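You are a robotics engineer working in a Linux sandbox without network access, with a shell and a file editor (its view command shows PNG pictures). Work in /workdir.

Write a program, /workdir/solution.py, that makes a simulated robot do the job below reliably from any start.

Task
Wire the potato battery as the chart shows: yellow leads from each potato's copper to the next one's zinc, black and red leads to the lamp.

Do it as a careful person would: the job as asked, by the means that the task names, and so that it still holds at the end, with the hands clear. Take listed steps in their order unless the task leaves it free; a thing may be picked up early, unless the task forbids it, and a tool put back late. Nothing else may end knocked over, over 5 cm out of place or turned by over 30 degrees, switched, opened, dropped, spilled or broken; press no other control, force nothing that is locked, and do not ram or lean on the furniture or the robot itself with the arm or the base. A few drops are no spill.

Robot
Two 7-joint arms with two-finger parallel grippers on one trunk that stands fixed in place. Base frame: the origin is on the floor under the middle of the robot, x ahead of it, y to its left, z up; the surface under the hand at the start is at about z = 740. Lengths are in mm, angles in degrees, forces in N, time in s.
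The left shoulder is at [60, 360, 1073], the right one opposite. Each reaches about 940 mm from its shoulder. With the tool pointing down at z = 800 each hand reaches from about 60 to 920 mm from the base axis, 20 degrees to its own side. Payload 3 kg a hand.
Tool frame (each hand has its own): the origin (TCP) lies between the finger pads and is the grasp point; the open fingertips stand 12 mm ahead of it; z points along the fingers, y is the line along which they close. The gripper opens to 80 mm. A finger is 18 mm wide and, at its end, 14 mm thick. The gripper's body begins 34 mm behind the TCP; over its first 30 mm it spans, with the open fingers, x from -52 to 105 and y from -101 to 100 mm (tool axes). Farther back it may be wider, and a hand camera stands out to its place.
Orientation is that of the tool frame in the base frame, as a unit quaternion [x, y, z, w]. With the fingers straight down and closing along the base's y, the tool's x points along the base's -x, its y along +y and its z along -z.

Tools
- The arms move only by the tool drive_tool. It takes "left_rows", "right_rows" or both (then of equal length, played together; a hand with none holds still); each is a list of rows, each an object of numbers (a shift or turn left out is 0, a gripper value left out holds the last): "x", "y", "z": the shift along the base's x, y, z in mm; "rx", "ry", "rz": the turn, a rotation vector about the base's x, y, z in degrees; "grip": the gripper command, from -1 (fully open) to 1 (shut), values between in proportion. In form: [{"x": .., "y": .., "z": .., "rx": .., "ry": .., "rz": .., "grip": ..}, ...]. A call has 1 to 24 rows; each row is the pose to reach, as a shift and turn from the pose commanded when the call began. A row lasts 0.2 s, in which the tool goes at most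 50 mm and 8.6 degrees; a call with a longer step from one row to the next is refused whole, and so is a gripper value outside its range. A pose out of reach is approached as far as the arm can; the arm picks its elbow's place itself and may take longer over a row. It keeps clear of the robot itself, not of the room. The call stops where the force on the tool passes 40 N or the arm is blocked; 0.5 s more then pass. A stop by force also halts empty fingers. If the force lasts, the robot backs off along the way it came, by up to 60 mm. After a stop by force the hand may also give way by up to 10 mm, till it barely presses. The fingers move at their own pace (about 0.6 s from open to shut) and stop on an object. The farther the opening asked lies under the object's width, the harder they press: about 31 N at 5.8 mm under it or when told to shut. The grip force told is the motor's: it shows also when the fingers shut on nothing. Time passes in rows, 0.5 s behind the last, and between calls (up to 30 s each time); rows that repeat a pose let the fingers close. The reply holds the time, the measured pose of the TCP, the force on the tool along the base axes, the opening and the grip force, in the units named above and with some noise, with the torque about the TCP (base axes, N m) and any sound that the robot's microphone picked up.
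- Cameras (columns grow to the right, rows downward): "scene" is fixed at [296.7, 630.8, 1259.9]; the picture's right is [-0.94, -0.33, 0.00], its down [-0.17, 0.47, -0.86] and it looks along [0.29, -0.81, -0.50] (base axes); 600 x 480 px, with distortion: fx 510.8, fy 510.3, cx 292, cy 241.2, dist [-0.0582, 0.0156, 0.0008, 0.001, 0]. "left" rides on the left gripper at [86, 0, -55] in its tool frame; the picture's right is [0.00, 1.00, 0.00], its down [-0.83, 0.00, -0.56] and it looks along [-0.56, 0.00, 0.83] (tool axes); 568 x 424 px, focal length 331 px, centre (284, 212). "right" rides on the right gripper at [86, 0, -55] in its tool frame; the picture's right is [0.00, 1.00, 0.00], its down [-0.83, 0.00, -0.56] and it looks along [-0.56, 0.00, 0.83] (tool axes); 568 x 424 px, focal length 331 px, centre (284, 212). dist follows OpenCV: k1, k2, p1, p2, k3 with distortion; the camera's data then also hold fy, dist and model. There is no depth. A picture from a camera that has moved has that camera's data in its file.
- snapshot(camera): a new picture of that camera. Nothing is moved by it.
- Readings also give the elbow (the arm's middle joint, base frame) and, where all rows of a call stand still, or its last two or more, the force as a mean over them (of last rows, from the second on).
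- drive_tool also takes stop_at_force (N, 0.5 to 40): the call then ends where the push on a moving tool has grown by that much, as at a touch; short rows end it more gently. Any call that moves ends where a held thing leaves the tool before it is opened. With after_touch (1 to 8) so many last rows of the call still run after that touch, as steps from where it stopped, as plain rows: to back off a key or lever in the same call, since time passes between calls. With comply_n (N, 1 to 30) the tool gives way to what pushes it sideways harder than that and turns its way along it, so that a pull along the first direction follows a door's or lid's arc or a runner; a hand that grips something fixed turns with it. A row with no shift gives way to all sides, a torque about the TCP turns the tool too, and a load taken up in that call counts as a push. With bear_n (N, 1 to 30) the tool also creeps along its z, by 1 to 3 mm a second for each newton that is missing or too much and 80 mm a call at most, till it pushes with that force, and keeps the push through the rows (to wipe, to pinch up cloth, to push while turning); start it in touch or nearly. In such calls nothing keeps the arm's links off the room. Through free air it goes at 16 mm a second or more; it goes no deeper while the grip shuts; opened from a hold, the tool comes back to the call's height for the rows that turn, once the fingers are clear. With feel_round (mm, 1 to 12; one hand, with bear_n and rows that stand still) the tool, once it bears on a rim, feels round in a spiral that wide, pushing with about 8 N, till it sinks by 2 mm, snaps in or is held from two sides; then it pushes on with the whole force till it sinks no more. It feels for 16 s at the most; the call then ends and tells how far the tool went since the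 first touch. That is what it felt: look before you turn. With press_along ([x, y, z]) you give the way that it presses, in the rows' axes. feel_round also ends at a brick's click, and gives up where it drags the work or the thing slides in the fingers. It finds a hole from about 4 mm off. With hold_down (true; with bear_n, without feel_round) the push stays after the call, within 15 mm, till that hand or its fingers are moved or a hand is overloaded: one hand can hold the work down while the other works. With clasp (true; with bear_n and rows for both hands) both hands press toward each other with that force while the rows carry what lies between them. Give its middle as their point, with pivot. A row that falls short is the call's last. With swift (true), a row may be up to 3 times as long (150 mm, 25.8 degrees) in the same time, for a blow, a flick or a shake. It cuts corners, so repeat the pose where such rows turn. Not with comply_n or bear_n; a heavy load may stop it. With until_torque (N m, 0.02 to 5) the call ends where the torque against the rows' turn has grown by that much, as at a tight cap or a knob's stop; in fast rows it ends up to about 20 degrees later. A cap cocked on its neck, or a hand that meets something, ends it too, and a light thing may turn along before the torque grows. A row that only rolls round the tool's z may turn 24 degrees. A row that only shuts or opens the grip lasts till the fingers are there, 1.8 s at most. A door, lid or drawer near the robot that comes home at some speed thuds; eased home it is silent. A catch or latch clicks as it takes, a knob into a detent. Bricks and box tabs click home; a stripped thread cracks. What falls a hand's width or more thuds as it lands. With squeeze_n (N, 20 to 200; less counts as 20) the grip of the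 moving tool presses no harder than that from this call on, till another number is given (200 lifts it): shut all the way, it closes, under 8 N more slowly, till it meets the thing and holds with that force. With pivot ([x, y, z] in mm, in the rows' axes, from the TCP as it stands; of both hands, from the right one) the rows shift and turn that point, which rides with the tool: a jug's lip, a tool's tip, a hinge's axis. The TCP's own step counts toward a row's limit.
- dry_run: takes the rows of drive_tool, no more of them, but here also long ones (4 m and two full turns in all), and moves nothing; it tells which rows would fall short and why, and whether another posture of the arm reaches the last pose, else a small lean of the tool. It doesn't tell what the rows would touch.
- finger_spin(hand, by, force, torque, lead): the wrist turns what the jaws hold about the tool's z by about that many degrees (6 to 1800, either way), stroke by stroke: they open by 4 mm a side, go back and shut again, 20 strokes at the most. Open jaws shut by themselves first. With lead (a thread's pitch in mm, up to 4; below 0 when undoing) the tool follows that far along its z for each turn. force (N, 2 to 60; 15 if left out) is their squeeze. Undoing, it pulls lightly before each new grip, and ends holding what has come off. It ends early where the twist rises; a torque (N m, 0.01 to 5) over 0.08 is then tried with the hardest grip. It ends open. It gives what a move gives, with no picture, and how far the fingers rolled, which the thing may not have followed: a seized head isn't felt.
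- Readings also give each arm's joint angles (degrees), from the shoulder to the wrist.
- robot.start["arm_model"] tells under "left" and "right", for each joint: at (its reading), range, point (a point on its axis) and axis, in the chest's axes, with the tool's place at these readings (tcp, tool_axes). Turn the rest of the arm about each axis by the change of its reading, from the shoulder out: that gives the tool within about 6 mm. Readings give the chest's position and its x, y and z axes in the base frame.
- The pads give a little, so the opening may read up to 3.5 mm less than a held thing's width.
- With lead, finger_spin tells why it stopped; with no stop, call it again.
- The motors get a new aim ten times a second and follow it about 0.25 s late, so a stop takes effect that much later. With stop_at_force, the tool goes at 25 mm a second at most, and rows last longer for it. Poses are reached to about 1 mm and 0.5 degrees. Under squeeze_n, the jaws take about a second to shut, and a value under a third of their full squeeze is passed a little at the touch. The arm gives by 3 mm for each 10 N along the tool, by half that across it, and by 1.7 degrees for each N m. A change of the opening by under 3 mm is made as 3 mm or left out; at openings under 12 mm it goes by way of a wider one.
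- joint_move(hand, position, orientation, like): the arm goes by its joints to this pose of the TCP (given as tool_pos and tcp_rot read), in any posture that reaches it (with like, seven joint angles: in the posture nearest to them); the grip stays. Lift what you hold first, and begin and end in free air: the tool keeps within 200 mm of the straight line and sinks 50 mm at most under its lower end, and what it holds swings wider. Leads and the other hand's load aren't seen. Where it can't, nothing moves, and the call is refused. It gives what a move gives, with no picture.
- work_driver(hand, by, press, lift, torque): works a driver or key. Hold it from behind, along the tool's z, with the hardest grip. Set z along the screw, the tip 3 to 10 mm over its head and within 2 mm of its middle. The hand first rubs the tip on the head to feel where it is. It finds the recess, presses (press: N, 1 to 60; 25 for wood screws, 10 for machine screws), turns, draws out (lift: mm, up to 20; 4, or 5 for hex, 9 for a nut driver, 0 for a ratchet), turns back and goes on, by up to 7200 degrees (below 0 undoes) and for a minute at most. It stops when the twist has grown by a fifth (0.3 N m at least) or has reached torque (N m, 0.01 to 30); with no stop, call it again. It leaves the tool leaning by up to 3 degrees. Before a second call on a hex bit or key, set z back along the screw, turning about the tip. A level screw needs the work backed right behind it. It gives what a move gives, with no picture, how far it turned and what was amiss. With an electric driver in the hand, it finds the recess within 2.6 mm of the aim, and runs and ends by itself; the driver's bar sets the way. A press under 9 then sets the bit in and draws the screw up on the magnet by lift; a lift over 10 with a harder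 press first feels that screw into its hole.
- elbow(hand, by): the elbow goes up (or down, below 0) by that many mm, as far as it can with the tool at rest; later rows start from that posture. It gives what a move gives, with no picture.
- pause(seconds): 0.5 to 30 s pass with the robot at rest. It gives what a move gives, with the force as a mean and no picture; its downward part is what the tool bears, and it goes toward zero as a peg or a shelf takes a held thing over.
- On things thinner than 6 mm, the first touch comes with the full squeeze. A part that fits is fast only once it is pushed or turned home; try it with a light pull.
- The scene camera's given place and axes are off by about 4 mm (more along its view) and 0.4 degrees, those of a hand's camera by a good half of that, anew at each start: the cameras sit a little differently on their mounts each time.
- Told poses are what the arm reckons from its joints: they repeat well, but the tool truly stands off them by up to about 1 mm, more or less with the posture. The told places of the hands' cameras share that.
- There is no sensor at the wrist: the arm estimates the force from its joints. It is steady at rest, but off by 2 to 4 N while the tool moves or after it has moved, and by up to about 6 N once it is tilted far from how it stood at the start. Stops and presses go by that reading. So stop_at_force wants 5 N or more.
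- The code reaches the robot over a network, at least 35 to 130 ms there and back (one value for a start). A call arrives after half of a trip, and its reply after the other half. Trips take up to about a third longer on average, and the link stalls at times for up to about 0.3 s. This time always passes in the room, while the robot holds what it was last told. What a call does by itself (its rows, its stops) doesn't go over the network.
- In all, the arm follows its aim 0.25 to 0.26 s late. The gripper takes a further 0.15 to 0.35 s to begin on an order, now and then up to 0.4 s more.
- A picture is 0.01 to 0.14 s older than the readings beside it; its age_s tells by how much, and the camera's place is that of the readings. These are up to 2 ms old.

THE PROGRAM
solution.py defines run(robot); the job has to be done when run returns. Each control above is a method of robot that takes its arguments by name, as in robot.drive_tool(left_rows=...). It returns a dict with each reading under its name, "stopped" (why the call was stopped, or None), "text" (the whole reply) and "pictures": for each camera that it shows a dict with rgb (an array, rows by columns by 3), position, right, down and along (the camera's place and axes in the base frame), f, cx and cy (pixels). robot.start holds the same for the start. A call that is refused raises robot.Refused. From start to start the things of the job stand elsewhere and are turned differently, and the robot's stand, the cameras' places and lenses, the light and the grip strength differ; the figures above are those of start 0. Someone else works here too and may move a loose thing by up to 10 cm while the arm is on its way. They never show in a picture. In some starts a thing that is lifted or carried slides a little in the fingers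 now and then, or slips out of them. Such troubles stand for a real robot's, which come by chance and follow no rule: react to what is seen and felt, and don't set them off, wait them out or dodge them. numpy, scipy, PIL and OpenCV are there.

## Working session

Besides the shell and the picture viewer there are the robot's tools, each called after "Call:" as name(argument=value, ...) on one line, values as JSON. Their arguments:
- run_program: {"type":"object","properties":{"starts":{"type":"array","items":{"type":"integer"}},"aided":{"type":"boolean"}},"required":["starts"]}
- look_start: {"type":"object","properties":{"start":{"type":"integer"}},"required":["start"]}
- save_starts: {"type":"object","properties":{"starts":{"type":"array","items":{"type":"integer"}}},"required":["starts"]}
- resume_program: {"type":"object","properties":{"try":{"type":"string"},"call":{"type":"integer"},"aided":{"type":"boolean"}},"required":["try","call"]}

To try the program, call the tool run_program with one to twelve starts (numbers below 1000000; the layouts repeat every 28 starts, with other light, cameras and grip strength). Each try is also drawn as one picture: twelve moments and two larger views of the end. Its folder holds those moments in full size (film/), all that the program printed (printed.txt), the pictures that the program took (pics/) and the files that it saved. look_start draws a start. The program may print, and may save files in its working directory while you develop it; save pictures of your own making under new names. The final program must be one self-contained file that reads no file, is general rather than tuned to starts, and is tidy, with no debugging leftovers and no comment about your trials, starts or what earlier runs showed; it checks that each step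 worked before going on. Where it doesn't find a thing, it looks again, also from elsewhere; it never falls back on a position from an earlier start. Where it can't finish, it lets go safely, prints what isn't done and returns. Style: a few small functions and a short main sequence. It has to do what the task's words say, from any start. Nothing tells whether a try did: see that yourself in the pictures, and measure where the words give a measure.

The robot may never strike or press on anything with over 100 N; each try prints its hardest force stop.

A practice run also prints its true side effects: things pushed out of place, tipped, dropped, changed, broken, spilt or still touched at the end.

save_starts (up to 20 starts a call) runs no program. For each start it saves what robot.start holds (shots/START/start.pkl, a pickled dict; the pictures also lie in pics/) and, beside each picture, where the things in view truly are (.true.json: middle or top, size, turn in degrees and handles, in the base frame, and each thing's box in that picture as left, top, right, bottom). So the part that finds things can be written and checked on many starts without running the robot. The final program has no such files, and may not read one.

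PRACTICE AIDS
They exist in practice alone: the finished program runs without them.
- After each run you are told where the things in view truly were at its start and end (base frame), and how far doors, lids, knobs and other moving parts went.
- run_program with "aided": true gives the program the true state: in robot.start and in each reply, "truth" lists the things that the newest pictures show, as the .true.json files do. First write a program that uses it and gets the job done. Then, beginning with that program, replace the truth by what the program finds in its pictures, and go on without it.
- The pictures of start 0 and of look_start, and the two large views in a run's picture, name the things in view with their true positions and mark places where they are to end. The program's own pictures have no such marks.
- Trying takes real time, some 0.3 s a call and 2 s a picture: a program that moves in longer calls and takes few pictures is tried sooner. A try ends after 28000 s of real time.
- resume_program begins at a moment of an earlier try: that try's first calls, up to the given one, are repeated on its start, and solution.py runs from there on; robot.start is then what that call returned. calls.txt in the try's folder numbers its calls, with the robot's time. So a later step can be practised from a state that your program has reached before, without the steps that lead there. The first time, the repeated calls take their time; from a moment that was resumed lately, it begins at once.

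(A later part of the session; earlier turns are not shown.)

View /workdir/view/a.png

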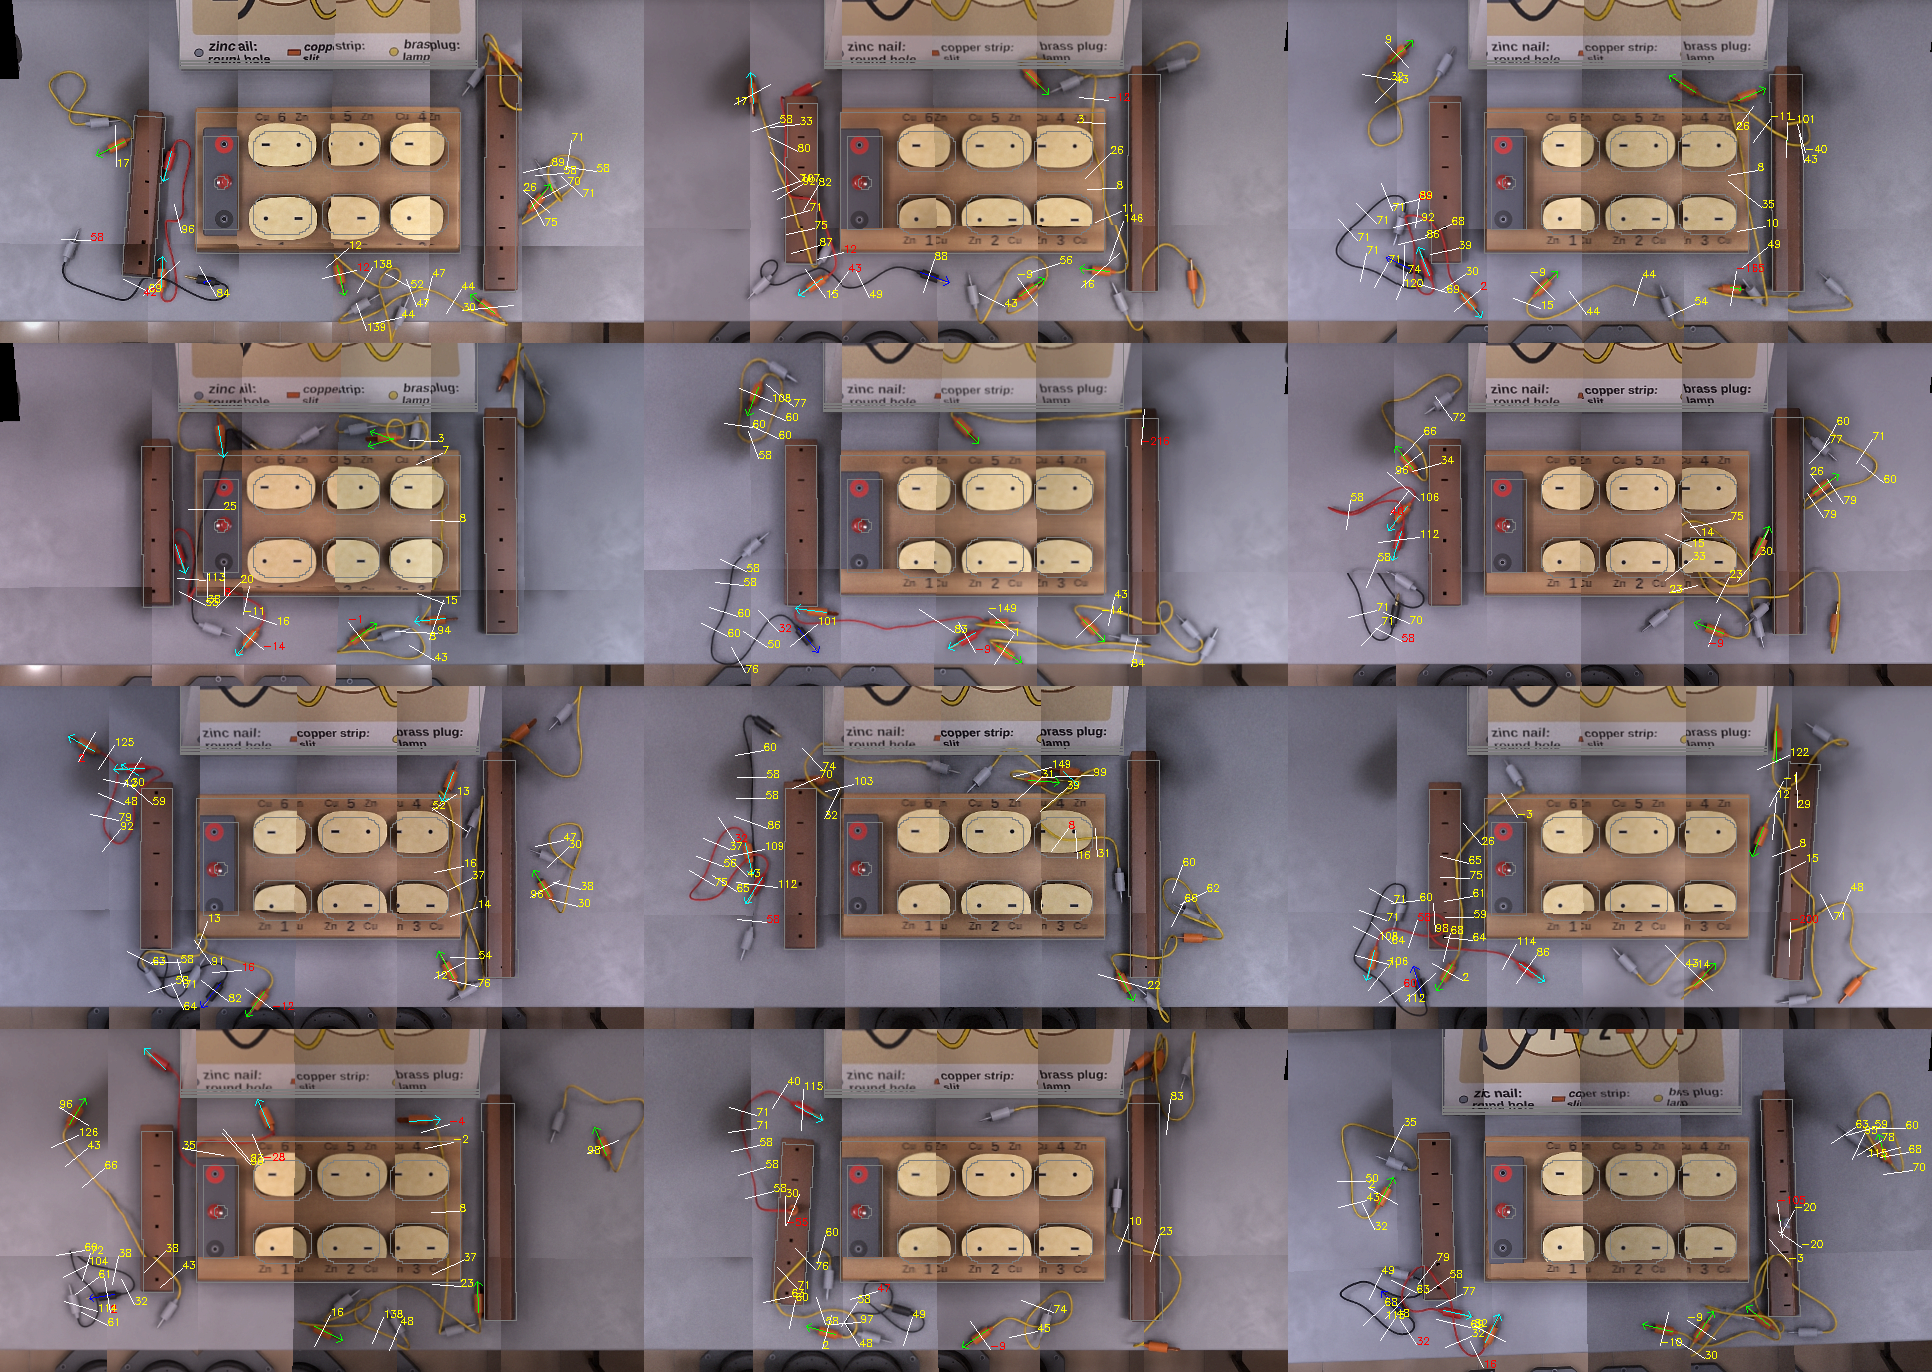

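```bash
cd /workdir && ls && wc -l src/*.py && cat src/10_base.py src/20_motion.py
```

```text
__pycache__
data.py
dev.py
devlib.py
io_.py
kin.py
m1.py
ortho.py
pics
runs
shots
solution.py
src
start0
t1.py
t2.py
t3.py
t4.py
t5.py
t6.py
t7.py
t_cal.py
t_cal2.py
tile.py
tl.py
truth.py
view
  127 src/10_base.py
  142 src/20_motion.py
  161 src/30_board.py
   80 src/40_cords.py
   88 src/50_plugs.py
   87 src/60_layout.py
  125 src/70_grasp.py
  810 total
"""Wire the potato battery.

Each lead is lifted off the table, its plugs are passed from hand to hand until one
hand holds them along their axis, and they are pushed into their holes under sight.
Lengths are in mm; poses are (position, rotation matrix) in the base frame.
"""
import functools
import itertools

import cv2
import numpy as np
from scipy import ndimage, optimize, stats
from scipy.sparse import csgraph
from scipy.spatial import cKDTree
from scipy.spatial.transform import Rotation

X, Y, Z = np.eye(3)
HANDS = ("left", "right")
SIDE = {"left": 1, "right": -1}
OTHER = {"left": "right", "right": "left"}
CAMERA_AT, CAMERA_PITCH = np.array([86.0, 0.0, -55.0]), 34.0
WRIST, EASY_REACH = 207.0, 765.0

TABLE, POTATO_TOP, RACK_TOP = 740.0, 47.5, 27.5
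POTATOES = [(x, y) for x in (-45, 45) for y in (98, 0, -98)]
HOLES = {"1Zn": (-45, 118, 0), "1Cu": (-45, 78, 0), "2Zn": (-45, 20, 0), "2Cu": (-45, -20, 0),
         "3Zn": (-45, -78, 0), "3Cu": (-45, -118, 0), "4Zn": (45, -118, 0), "4Cu": (45, -78, 0),
         "5Zn": (45, -20, 0), "5Cu": (45, 20, 0), "6Zn": (45, 78, 0), "6Cu": (45, 118, 0),
         "black socket": (-45, 186, 0), "red socket": (45, 186, 0)}
USUAL_TINT = np.array([0.04, 0.0, 0.11])
COLOURS = ("yellow", "black", "red")
LAMP_LEAD = {"zinc": "black", "copper": "red"}
BODY, RADIUS, TIP, SLEEVE, CORD = 26.0, 6.5, 18.0, 7.0, 290.0


class Setback(Exception):
    """A step did not work out; the lead in work is begun anew."""


# ---------------------------------------------------------------- geometry

def unit(v):
    v = np.asarray(v, float)
    return v / (np.linalg.norm(v, axis=-1, keepdims=True) + 1e-12)


def turn(axis, degrees):
    return Rotation.from_rotvec(unit(axis) * np.radians(degrees)).as_matrix()


def rotvec(R):
    return np.degrees(Rotation.from_matrix(R).as_rotvec())


def angle(a, b):
    return np.degrees(np.arccos(np.clip(unit(a) @ unit(b), -1, 1)))


def frame(z, x):
    """Tool axes with the fingers along z and the camera's side towards x."""
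    z = unit(z)
    x = unit(x - z * (x @ z))
    return np.column_stack([x, np.cross(z, x), z])


def viewpoint(eye, target, up):
    """The tool pose that puts the hand's camera at eye, looking at target."""
    R = frame(target - eye, up) @ turn(Y, CAMERA_PITCH)
    return eye - R @ CAMERA_AT, R


def grid(xs, ys, z):
    return np.stack(np.broadcast_arrays(xs[:, None], ys[None, :], float(z)), -1)


def sample(image, uv, nearest=False):
    """The image's values at the pixels uv (any shape); zero outside."""
    flat = np.asarray(uv, np.float32).reshape(-1, 2)
    count = len(flat)
    flat = np.resize(flat, (count // 1024 + 1, 1024, 2))
    out = cv2.remap(image, flat, None, cv2.INTER_NEAREST if nearest else cv2.INTER_LINEAR)
    return out.reshape((-1,) + image.shape[2:])[:count].reshape(uv.shape[:-1] + image.shape[2:])


class Picture:
    """A picture of a hand's camera, with the camera's place corrected by its calibration."""

    def __init__(self, data, hand, opening, correction, tint):
        self.hand, self.raw = hand, np.log(data["rgb"].astype(np.float32) + 10)
        self.f, self.centre = data["f"], np.array([data["cx"], data["cy"]]) - 0.5
        self.told = np.array(data["position"]), np.column_stack([data["right"], data["down"], data["along"]])
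        down, across = np.indices(self.raw.shape[:2]) - self.centre[::-1, None, None]
        self.clear = ((down < 80) | (np.abs(across) < 1.55 * opening - 6)).astype(np.float32)
        self.correct(correction)
        self.balance(tint)

    def correct(self, correction):
        eye, axes = self.told
        self.eye = eye + axes @ correction[:3]
        self.axes = axes @ Rotation.from_rotvec(np.radians(correction[3:])).as_matrix()

    def balance(self, tint):
        """Splits the log colours into lightness, red over green and green over blue; grey has none of these."""
        self.log = self.raw - np.float32(tint)
        red, green, blue = np.moveaxis(self.log, -1, 0)
        self.light, self.warm, self.yellow = (red + green + blue) / 3, red - green, green - blue

    def project(self, points):
        local = (points - self.eye) @ self.axes
        return self.f * local[..., :2] / np.maximum(local[..., 2:], 1.0) + self.centre

    def ray(self, uv):
        xy = (np.asarray(uv, float) - self.centre) / self.f
        return unit(np.concatenate([xy, np.ones_like(xy[..., :1])], -1) @ self.axes.T)

    def on_level(self, uv, z):
        ray = self.ray(uv)
        return self.eye + ray * ((z - self.eye[2]) / ray[..., 2])[..., None]

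    def lookup(self, image, points):
        return sample(image, self.project(points))


def share(pictures, test, points):
    """For each point, the share of the pictures that show it in which it passes a colour test."""
    seen = sum(p.lookup(p.clear, points) for p in pictures)
    return sum(p.lookup(p.clear * test(p), points) for p in pictures) / np.maximum(seen, 1)


# ---------------------------------------------------------------- the arms

class Arm:
    """One arm's kinematics, to tell ahead whether its joints allow a way."""

    def __init__(self, start, hand):
        model, chest = start["arm_model"][hand], np.array(start["chest axes"]).T
        origin = np.array(start["chest position"])
        self.zero, self.range = np.radians(model["at"]), np.radians(model["range"])
        self.points, self.axes = model["point"] @ chest.T + origin, model["axis"] @ chest.T
        self.tcp, self.tool = chest @ model["tcp"] + origin, chest @ np.array(model["tool_axes"]).T

    def forward(self, joints):
        R, shift, points, axes = np.eye(3), np.zeros(3), [], []
        turns = Rotation.from_rotvec(self.axes * (joints - self.zero)[:, None]).as_matrix()
        for point, axis, M in zip(self.points, self.axes, turns):
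            points.append(R @ point + shift)
            axes.append(R @ axis)
            shift, R = shift + R @ (point - M @ point), R @ M
        return R @ self.tcp + shift, R @ self.tool, np.array(points), np.array(axes)

    def follow(self, joints, poses):
        """The joints at the end of a way, and the least room (degrees) that they have on its second half."""
        low, high = self.range.T
        room = []
        for position, R in poses:
            for _ in range(4):
                at, tool, points, axes = self.forward(joints)
                error = np.r_[(position - at) / 300, np.radians(rotvec(R @ tool.T))]
                J = np.r_[np.cross(axes, at - points).T / 300, axes.T]
                inverse = J.T @ np.linalg.inv(J @ J.T + 1e-3 * np.eye(6))
                strain = (2 * joints - low - high) / (high - low)
                step = inverse @ error - (np.eye(7) - inverse @ J) @ (0.1 * strain ** 5)
                joints = np.clip(joints + step * min(1, 0.4 / np.abs(step).max()), low, high)
            spare = np.minimum(joints - low - np.radians([0, 0, 0, 20, 0, 0, 0]), high - joints)
            room.append(np.degrees(spare.min()) - 300 * np.linalg.norm(error))
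        return joints, min(room[len(room) // 2:])

    def plan(self, joints, start, goal):
        """The better of the two ways round for the wrist: (way, joints at its end, room)."""
        swing = unit(np.cross(start[1][:, 2], goal[1][:, 2]) + 1e-9 * X), angle(start[1][:, 2], goal[1][:, 2])
        roll = rotvec((turn(*swing) @ start[1]).T @ goal[1])[2]
        options = []
        for twist in (roll, roll - 360 * np.sign(roll)):
            way = Way(start, goal[0] - start[0], swing, twist)
            count = 2 + int(max(way.length / 100, way.turned / 20))
            options.append((way, *self.follow(joints, [way.at(t) for t in np.linspace(0, 1, count + 1)[1:]])))
            if options[-1][2] > 8 or abs(roll) < 25:
                break
        return max(options, key=lambda option: option[2])


class Way:
    """A straight move, along which the tool swings its axis over and rolls about it."""

    def __init__(self, start, shift, swing, twist):
        self.start, self.shift, self.swing, self.twist = start, shift, swing, twist
        self.length, self.turned = np.linalg.norm(shift), np.hypot(swing[1], twist)

    def at(self, t):
        return self.start[0] + t * self.shift, turn(self.swing[0], t * self.swing[1]) @ self.start[1] @ turn(Z, t * self.twist)


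class Rig:
    """The robot, with its last readings and its cameras' calibration."""

    def __init__(self, robot):
        self.robot, self.state = robot, robot.start
        self.arms = {hand: Arm(robot.start, hand) for hand in HANDS}
        self.correction = {hand: np.zeros(6) for hand in HANDS}
        self.tint = {hand: USUAL_TINT for hand in HANDS}
        self.aim = {hand: self.pose(hand) for hand in HANDS}

    def pose(self, hand):
        return np.array(self.state[hand + "_tool_pos"]), Rotation.from_quat(self.state[hand + "_tcp_rot"]).as_matrix()

    def joints(self, hand):
        return np.radians(self.state[hand + "_joint angles"])

    def width(self, hand):
        return self.state[hand + "_grip_width"]

    def force(self, hand):
        return np.array(self.state[hand + "_contact_force"])

    def stretch(self, hand, pose):
        """How far a pose puts the wrist from the shoulder."""
        return np.linalg.norm(pose[0] - WRIST * pose[1][:, 2] - self.arms[hand].points[1])

    def within_reach(self, hand, pose):
        """The pose, drawn level towards the shoulder as far as the arm needs."""
        inward = unit((self.arms[hand].points[1] - pose[0]) * [1, 1, 0])
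        return pose[0] + inward * 1.15 * max(self.stretch(hand, pose) - EASY_REACH, 0), pose[1]

    def plan(self, hand, goal):
        return self.arms[hand].plan(self.joints(hand), self.aim[hand], goal)

    def drive(self, poses, **options):
        """One call through the listed poses of each hand; tells why it stopped, if it did."""
        rows = {}
        for hand, path in poses.items():
            position, R = self.aim[hand]
            steps = [np.r_[p - position, rotvec(M @ R.T)].tolist() for p, M in path]
            rows[hand + "_rows"] = [dict(zip(("x", "y", "z", "rx", "ry", "rz"), step)) for step in steps]
        self.state = self.robot.drive_tool(**rows, **options)
        lost = self.state["stopped"] or "out of reach" in self.state["text"]
        self.aim.update({hand: self.pose(hand) if lost else path[-1] for hand, path in poses.items()})
        return self.state["stopped"]

    def move(self, goals, step=45.0):
        """Takes the hands to their goals together, starting and ending gently."""
        ways = {hand: self.plan(hand, goal)[0] for hand, goal in goals.items()}
        rows = max(max(way.length / step, way.turned / 7.5) for way in ways.values())
        count = int(rows + (1.9 if rows > 1 else 1))
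        pace = np.ones(count)
        pace[[0, -1]] = 0.55
        times = np.cumsum(pace) / pace.sum()
        for part in np.array_split(times, (count - 1) // 22 + 1):
            stopped = self.drive({hand: [way.at(t) for t in part] for hand, way in ways.items()})
            if stopped or any(self.missed(hand, way.at(part[-1])) for hand, way in ways.items()):
                raise Setback(f"a move fell short ({stopped or 'out of reach'})")

    def missed(self, hand, goal):
        position, R = self.pose(hand)
        return np.linalg.norm(position - goal[0]) > 6 or np.linalg.norm(rotvec(R @ goal[1].T)) > 4

    def shift(self, hand, by, step=45.0):
        position, R = self.aim[hand]
        self.move({hand: (position + by, R)}, step)

    def grip(self, hand, width):
        self.state = self.robot.drive_tool(**{hand + "_rows": [{"grip": 1 - width / 40}]})
        return self.width(hand)

    def wait(self, seconds):
        self.state = self.robot.pause(seconds=seconds)

    def look(self, hand):
        data = self.robot.snapshot(camera=hand)["pictures"][hand]
        return Picture(data, hand, self.width(hand), self.correction[hand], self.tint[hand])
```

```bash
cd /workdir && cat src/30_board.py src/40_cords.py
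```

```text
# ---------------------------------------------------------------- the board

def is_potato(picture):
    return (picture.yellow > 0.26) & (picture.warm < 0.17)


def rough_board(pictures):
    """The middle of the six potatoes, or None where they are not in view."""
    xs, ys = np.arange(250.0, 850, 2), np.arange(-500.0, 400, 2)
    seen = share(pictures, is_potato, grid(xs, ys, TABLE + POTATO_TOP))
    pattern = np.full((91, 161), -0.5, np.float32)
    for x, y in POTATOES:
        cv2.ellipse(pattern, (80 + y // 2, 45 + x // 2), (19, 13), 0, 0, 360, 1, -1)
    match = cv2.filter2D(seen, -1, pattern, borderType=cv2.BORDER_CONSTANT)
    i, j = np.unravel_index(match.argmax(), match.shape)
    return np.array([xs[i], ys[j], TABLE + POTATO_TOP]) if match.max() > 0.4 * (pattern > 0).sum() else None


def find_hole(picture, near, reach):
    """The pixel of a potato's hole that lies within reach of a point, or None."""
    steps = np.arange(-reach - 7, reach + 7.1, 0.5)
    points = grid(steps + near[0], steps + near[1], near[2])
    patch = picture.lookup(picture.log, points)
    flesh = np.median(patch.reshape(-1, 3), 0)
    if patch.min() <= 0 or flesh[1] - flesh[2] < 0.2 or flesh[0] - flesh[1] > 0.2:
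        return None
    change = patch - flesh
    weight = np.maximum(-2 * change.mean(2), (change[..., 2] - change[..., 1]) / 0.27)
    labels, count = ndimage.label(weight > 0.55)
    for label in range(1, count + 1):
        spot = labels == label
        if 30 < spot.sum() < 260 and not (spot[[0, -1]].any() or spot[:, [0, -1]].any()):
            mass = np.clip(weight - 0.3, 0, 0.5) * ndimage.binary_dilation(spot, iterations=2)
            middle = (points * mass[..., None]).sum((0, 1)) / mass.sum()
            if np.linalg.norm(middle - near) < reach:
                return picture.project(middle)
    return None


class Board:
    """The board's place. Its own axes start in the middle of the potatoes' tops."""

    def __init__(self, middle, yaw=0.0):
        self.middle, self.R = middle, turn(Z, yaw)

    def point(self, local):
        return self.middle + np.asarray(local, float) @ self.R.T

    def local(self, points):
        return (points - self.middle) @ self.R


def calibrate(pictures, middle):
    """Fits the board's place and both cameras' mounts to the holes in the pictures."""
    holes = np.array([hole for name, hole in HOLES.items() if name[0].isdigit()], float)
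    prior = np.r_[np.zeros(4), [0.05, 0.05, 0.05, 0.5, 0.5, 0.5] * 2]

    def apply(guess):
        corrections = dict(zip(HANDS, guess[4:].reshape(2, 6)))
        for picture in pictures:
            picture.correct(corrections[picture.hand])
        return Board(middle + guess[:3], guess[3]), corrections

    def misfit(guess, sightings):
        points = apply(guess)[0].point(holes)
        return np.concatenate([p.project(points[k]) - pixel for p, k, pixel in sightings] + [prior * guess])

    guess = np.zeros(16)
    for reach in (11, 7, 4):
        points = apply(guess)[0].point(holes)
        sightings = [(p, k, find_hole(p, point, reach)) for p in pictures for k, point in enumerate(points)]
        sightings = [sighting for sighting in sightings if sighting[2] is not None]
        if any(sum(p.hand == hand for p, _, _ in sightings) < 15 for hand in HANDS):
            raise Setback("too few of the board's holes were seen")
        guess = optimize.least_squares(misfit, guess, args=(sightings,), loss="soft_l1", f_scale=0.7).x
    return apply(guess)


def tint_of(pictures, board):
    """A camera's colour cast, judged by the potatoes."""
    points = board.point([(x, y, 0) for x, y in POTATOES])
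    flesh = np.concatenate([p.lookup(p.raw, points)[p.lookup(p.clear, points) > 0.9] for p in pictures])
    return np.median(flesh - flesh[:, 1:2], 0) - [0.09, 0.0, -0.33]


class Scenery:
    """What stands on the table, as a map of heights over the board's axes."""
    XS, YS = np.arange(-340.0, 440, 2), np.arange(-620.0, 680, 2)

    def __init__(self, board, pictures):
        self.board, self.table = board, board.middle[2] - POTATO_TOP
        self.x, self.y = x, y = np.meshgrid(self.XS, self.YS, indexing="ij")
        self.heights = np.full(x.shape, self.table, np.float32)
        self.add((np.abs(x) < 101) & (y > -158) & (y < 221), 20.5)
        self.add((np.abs(x) < 67) & (np.abs(y - 186) < 26), POTATO_TOP)
        self.add(np.hypot(x, y - 186) < 9, POTATO_TOP + 18)
        for px, py in POTATOES:
            self.add(np.abs((x - px) / 29) ** 3 + np.abs((y - py) / 42) ** 3 < 1, POTATO_TOP)
        self.add(x > 285, 1000)
        self.rack_holes = np.concatenate([self.add_rack(pictures, 1, 6), self.add_rack(pictures, -1, 8)])
        self.add_chart(pictures)

    def add(self, where, height):
        self.heights = np.where(where, np.maximum(self.heights, self.table + height), self.heights).astype(np.float32)

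    def level(self, height):
        return self.board.point(grid(self.XS, self.YS, height - POTATO_TOP))

    def add_rack(self, pictures, side, holes):
        """Finds the rack on one side of the board; returns its holes."""
        wood = share(pictures, lambda p: (p.warm > 0.17) & (p.warm < 0.6) & (p.yellow < 0.75 * p.warm + 0.05), self.level(RACK_TOP))
        wood *= (np.abs(self.y - 31 - 280 * side) < 95) & (np.abs(self.x) < 260)
        half = np.array([20 * holes - 6, 21.5])

        def outline(x, y, yaw):
            return np.maximum(np.abs(x * np.cos(yaw) + y * np.sin(yaw)) - half[0], np.abs(y * np.cos(yaw) - x * np.sin(yaw)) - half[1])

        fits = []
        for yaw in np.radians(np.arange(-15, 15.1, 0.75)):
            distance = outline(*np.mgrid[-180:181:2, -80:81:2], yaw)
            match = cv2.filter2D(wood, -1, np.float32((distance < 0) - 0.5 * (distance < 8)))
            fits.append((match.max(), yaw, np.unravel_index(match.argmax(), match.shape)))
        _, yaw, cell = max(fits)
        self.add(outline(self.x - self.x[cell], self.y - self.y[cell], yaw) < 1, RACK_TOP)
        along = 40 * (np.arange(holes) - (holes - 1) / 2)[:, None] * [np.cos(yaw), np.sin(yaw), 0]
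        return self.level(RACK_TOP)[cell] + along @ self.board.R.T

    def add_chart(self, pictures):
        """Finds the chart by the lower edge of its tan panel."""
        tan = share(pictures, lambda p: (p.yellow > 0.17) & (p.warm < 0.3), self.level(52)) > 0.5
        tan = ndimage.binary_opening(tan & (self.x > 118) & (np.abs(self.y - 31) < 330), np.ones((5, 9)))
        edge = np.where(tan.any(0), self.XS[tan.argmax(0)], np.inf)
        if np.isfinite(edge).sum() < 100:
            raise Setback("the chart was not seen")
        inside = edge < np.percentile(edge[np.isfinite(edge)], 30) + 14
        slope, offset = stats.siegelslopes(edge[inside], self.YS[inside])
        first, last = self.YS[inside][[0, -1]]
        behind = self.x - (offset - 16 + slope * self.y)
        self.add((behind > 0) & (np.abs(self.y - (first + last) / 2) < 214), np.minimum(behind * 3.55 + 3, 310))

    def with_posts(self, tops):
        """The heights, with upright plugs that reach up to the given points."""
        heights = self.heights.copy()
        for top in tops:
            x, y, _ = self.board.local(top)
            heights[np.hypot(self.x - x, self.y - y) < RADIUS + 1] = top[2]
        return heights

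    def height(self, points, heights=None):
        cells = (self.board.local(points)[..., 1::-1] - [self.YS[0], self.XS[0]]) / 2
        return np.maximum(sample(self.heights if heights is None else heights, cells, nearest=True), self.table)

    def shows(self, picture, points):
        """Whether the picture has a free view of the points."""
        rise = (picture.eye - points) / np.maximum(picture.eye[2] - points[..., 2:], 20)
        free = picture.lookup(picture.clear, points) > 0.9
        for climb in (7, 18, 40):
            free &= self.height(points + climb * rise) < points[..., 2] + climb
        return free


# ---------------------------------------------------------------- cords

@functools.lru_cache(maxsize=80)
def cord_map(picture, colour):
    """From 0 to 1: how much each pixel looks like the middle of a cord of that colour."""
    if colour == "yellow":
        value = (picture.yellow - 1.2 * np.maximum(picture.warm - 0.2, 0)) / 0.3
    elif colour == "red":
        value = (picture.warm - 0.9 * np.maximum(picture.yellow, 0)) / 0.4
    else:
        value = -(picture.light + 1.5 * np.maximum(np.abs(picture.warm) + np.abs(picture.yellow) - 0.2, 0)) / 0.6
    value = cv2.GaussianBlur(value, (0, 0), 1.0)
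    ridge = cv2.morphologyEx(value, cv2.MORPH_TOPHAT, cv2.getStructuringElement(cv2.MORPH_ELLIPSE, (13, 13)))
    if colour == "black":
        ridge *= np.abs(picture.warm) + np.abs(picture.yellow) < 0.3
    else:
        ridge *= value > 0.4
    peak = cv2.dilate(ridge, np.ones((5, 5)))
    return ridge / np.maximum(peak, 0.7) * picture.clear


def sweep(pictures, maps, seeds, scenery, rise, pool):
    """Slides each picture's seed pixels along their rays till the other pictures' maps agree.

    Seeds within pool pixels of each other vote together. Returns the points and their scores.
    """
    found, scores = [np.zeros((0, 3))], [np.zeros(0)]
    for picture, pixels in zip(pictures, seeds):
        low = scenery.board.local(picture.on_level(pixels, scenery.table + 20))
        pixels = pixels[(np.abs(low[:, 0] - 35) < 275) & (np.abs(low[:, 1] - 30) < 500)]
        if not len(pixels):
            continue
        points = picture.on_level(pixels[:, None], scenery.table + rise)
        votes, seen = np.zeros((2,) + points.shape[:2])
        for other, image in zip(pictures, maps):
            if other is not picture and np.linalg.norm(other.eye - picture.eye) < 260:
                shown = scenery.shows(other, points)
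                votes += shown * other.lookup(image, points)
                seen += shown
        score = votes / np.maximum(seen + 0.4, 2.4) * (points[..., 2] > scenery.height(points) - 2) - rise / 2000
        near = np.linalg.norm(pixels[:, None] - pixels, axis=2) <= pool
        score = (2 * near @ score / near.sum(1, keepdims=True) + score) / 3
        best = np.arange(len(pixels)), score.argmax(1)
        rival = np.where(np.abs(rise - rise[best[1], None]) > (7 if pool else 25), score, 0).max(1)
        found.append(points[best])
        scores.append(score[best] * (score[best] > rival + 0.07))
    return np.concatenate(found), np.concatenate(scores)


def crest_pixels(image):
    crest = (image >= cv2.dilate(image, np.ones((1, 5)))) | (image >= cv2.dilate(image, np.ones((5, 1))))
    pixels = np.argwhere(crest & (image > 0.6))[:, ::-1]
    return pixels[np.unique(pixels // 3, axis=0, return_index=True)[1]]


def trace_cords(pictures, scenery, colour):
    """Points along the cords of one colour."""
    maps = [cord_map(picture, colour) for picture in pictures]
    rise = np.r_[np.arange(0.5, 60, 1.0), np.arange(60, 200, 2.0)]
    points, scores = sweep(pictures, maps, [crest_pixels(image) for image in maps], scenery, rise, 7)
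    fittings = scenery.board.point([(-45, 186, 0), (0, 186, 8), (45, 186, 0)])
    return thin_out(points[(scores > 0.5) & (cKDTree(fittings).query(points)[0] > 17)])


def thin_out(points):
    """Averages the points along each cord and drops stray ones."""
    if len(points) < 10:
        return np.zeros((0, 3))
    groups = [group for group in cKDTree(points).query_ball_point(points, 3.0) if len(group) > 2]
    points = np.array([points[group].mean(0) for group in groups]).reshape(-1, 3)
    points = points[np.unique(points // 2.5, axis=0, return_index=True)[1]]
    _, piece = csgraph.connected_components(links(points))
    return points[np.bincount(piece)[piece] > 9]


def links(points, reach=7.0):
    tree = cKDTree(points)
    return tree.sparse_distance_matrix(tree, reach).tocsr()
```

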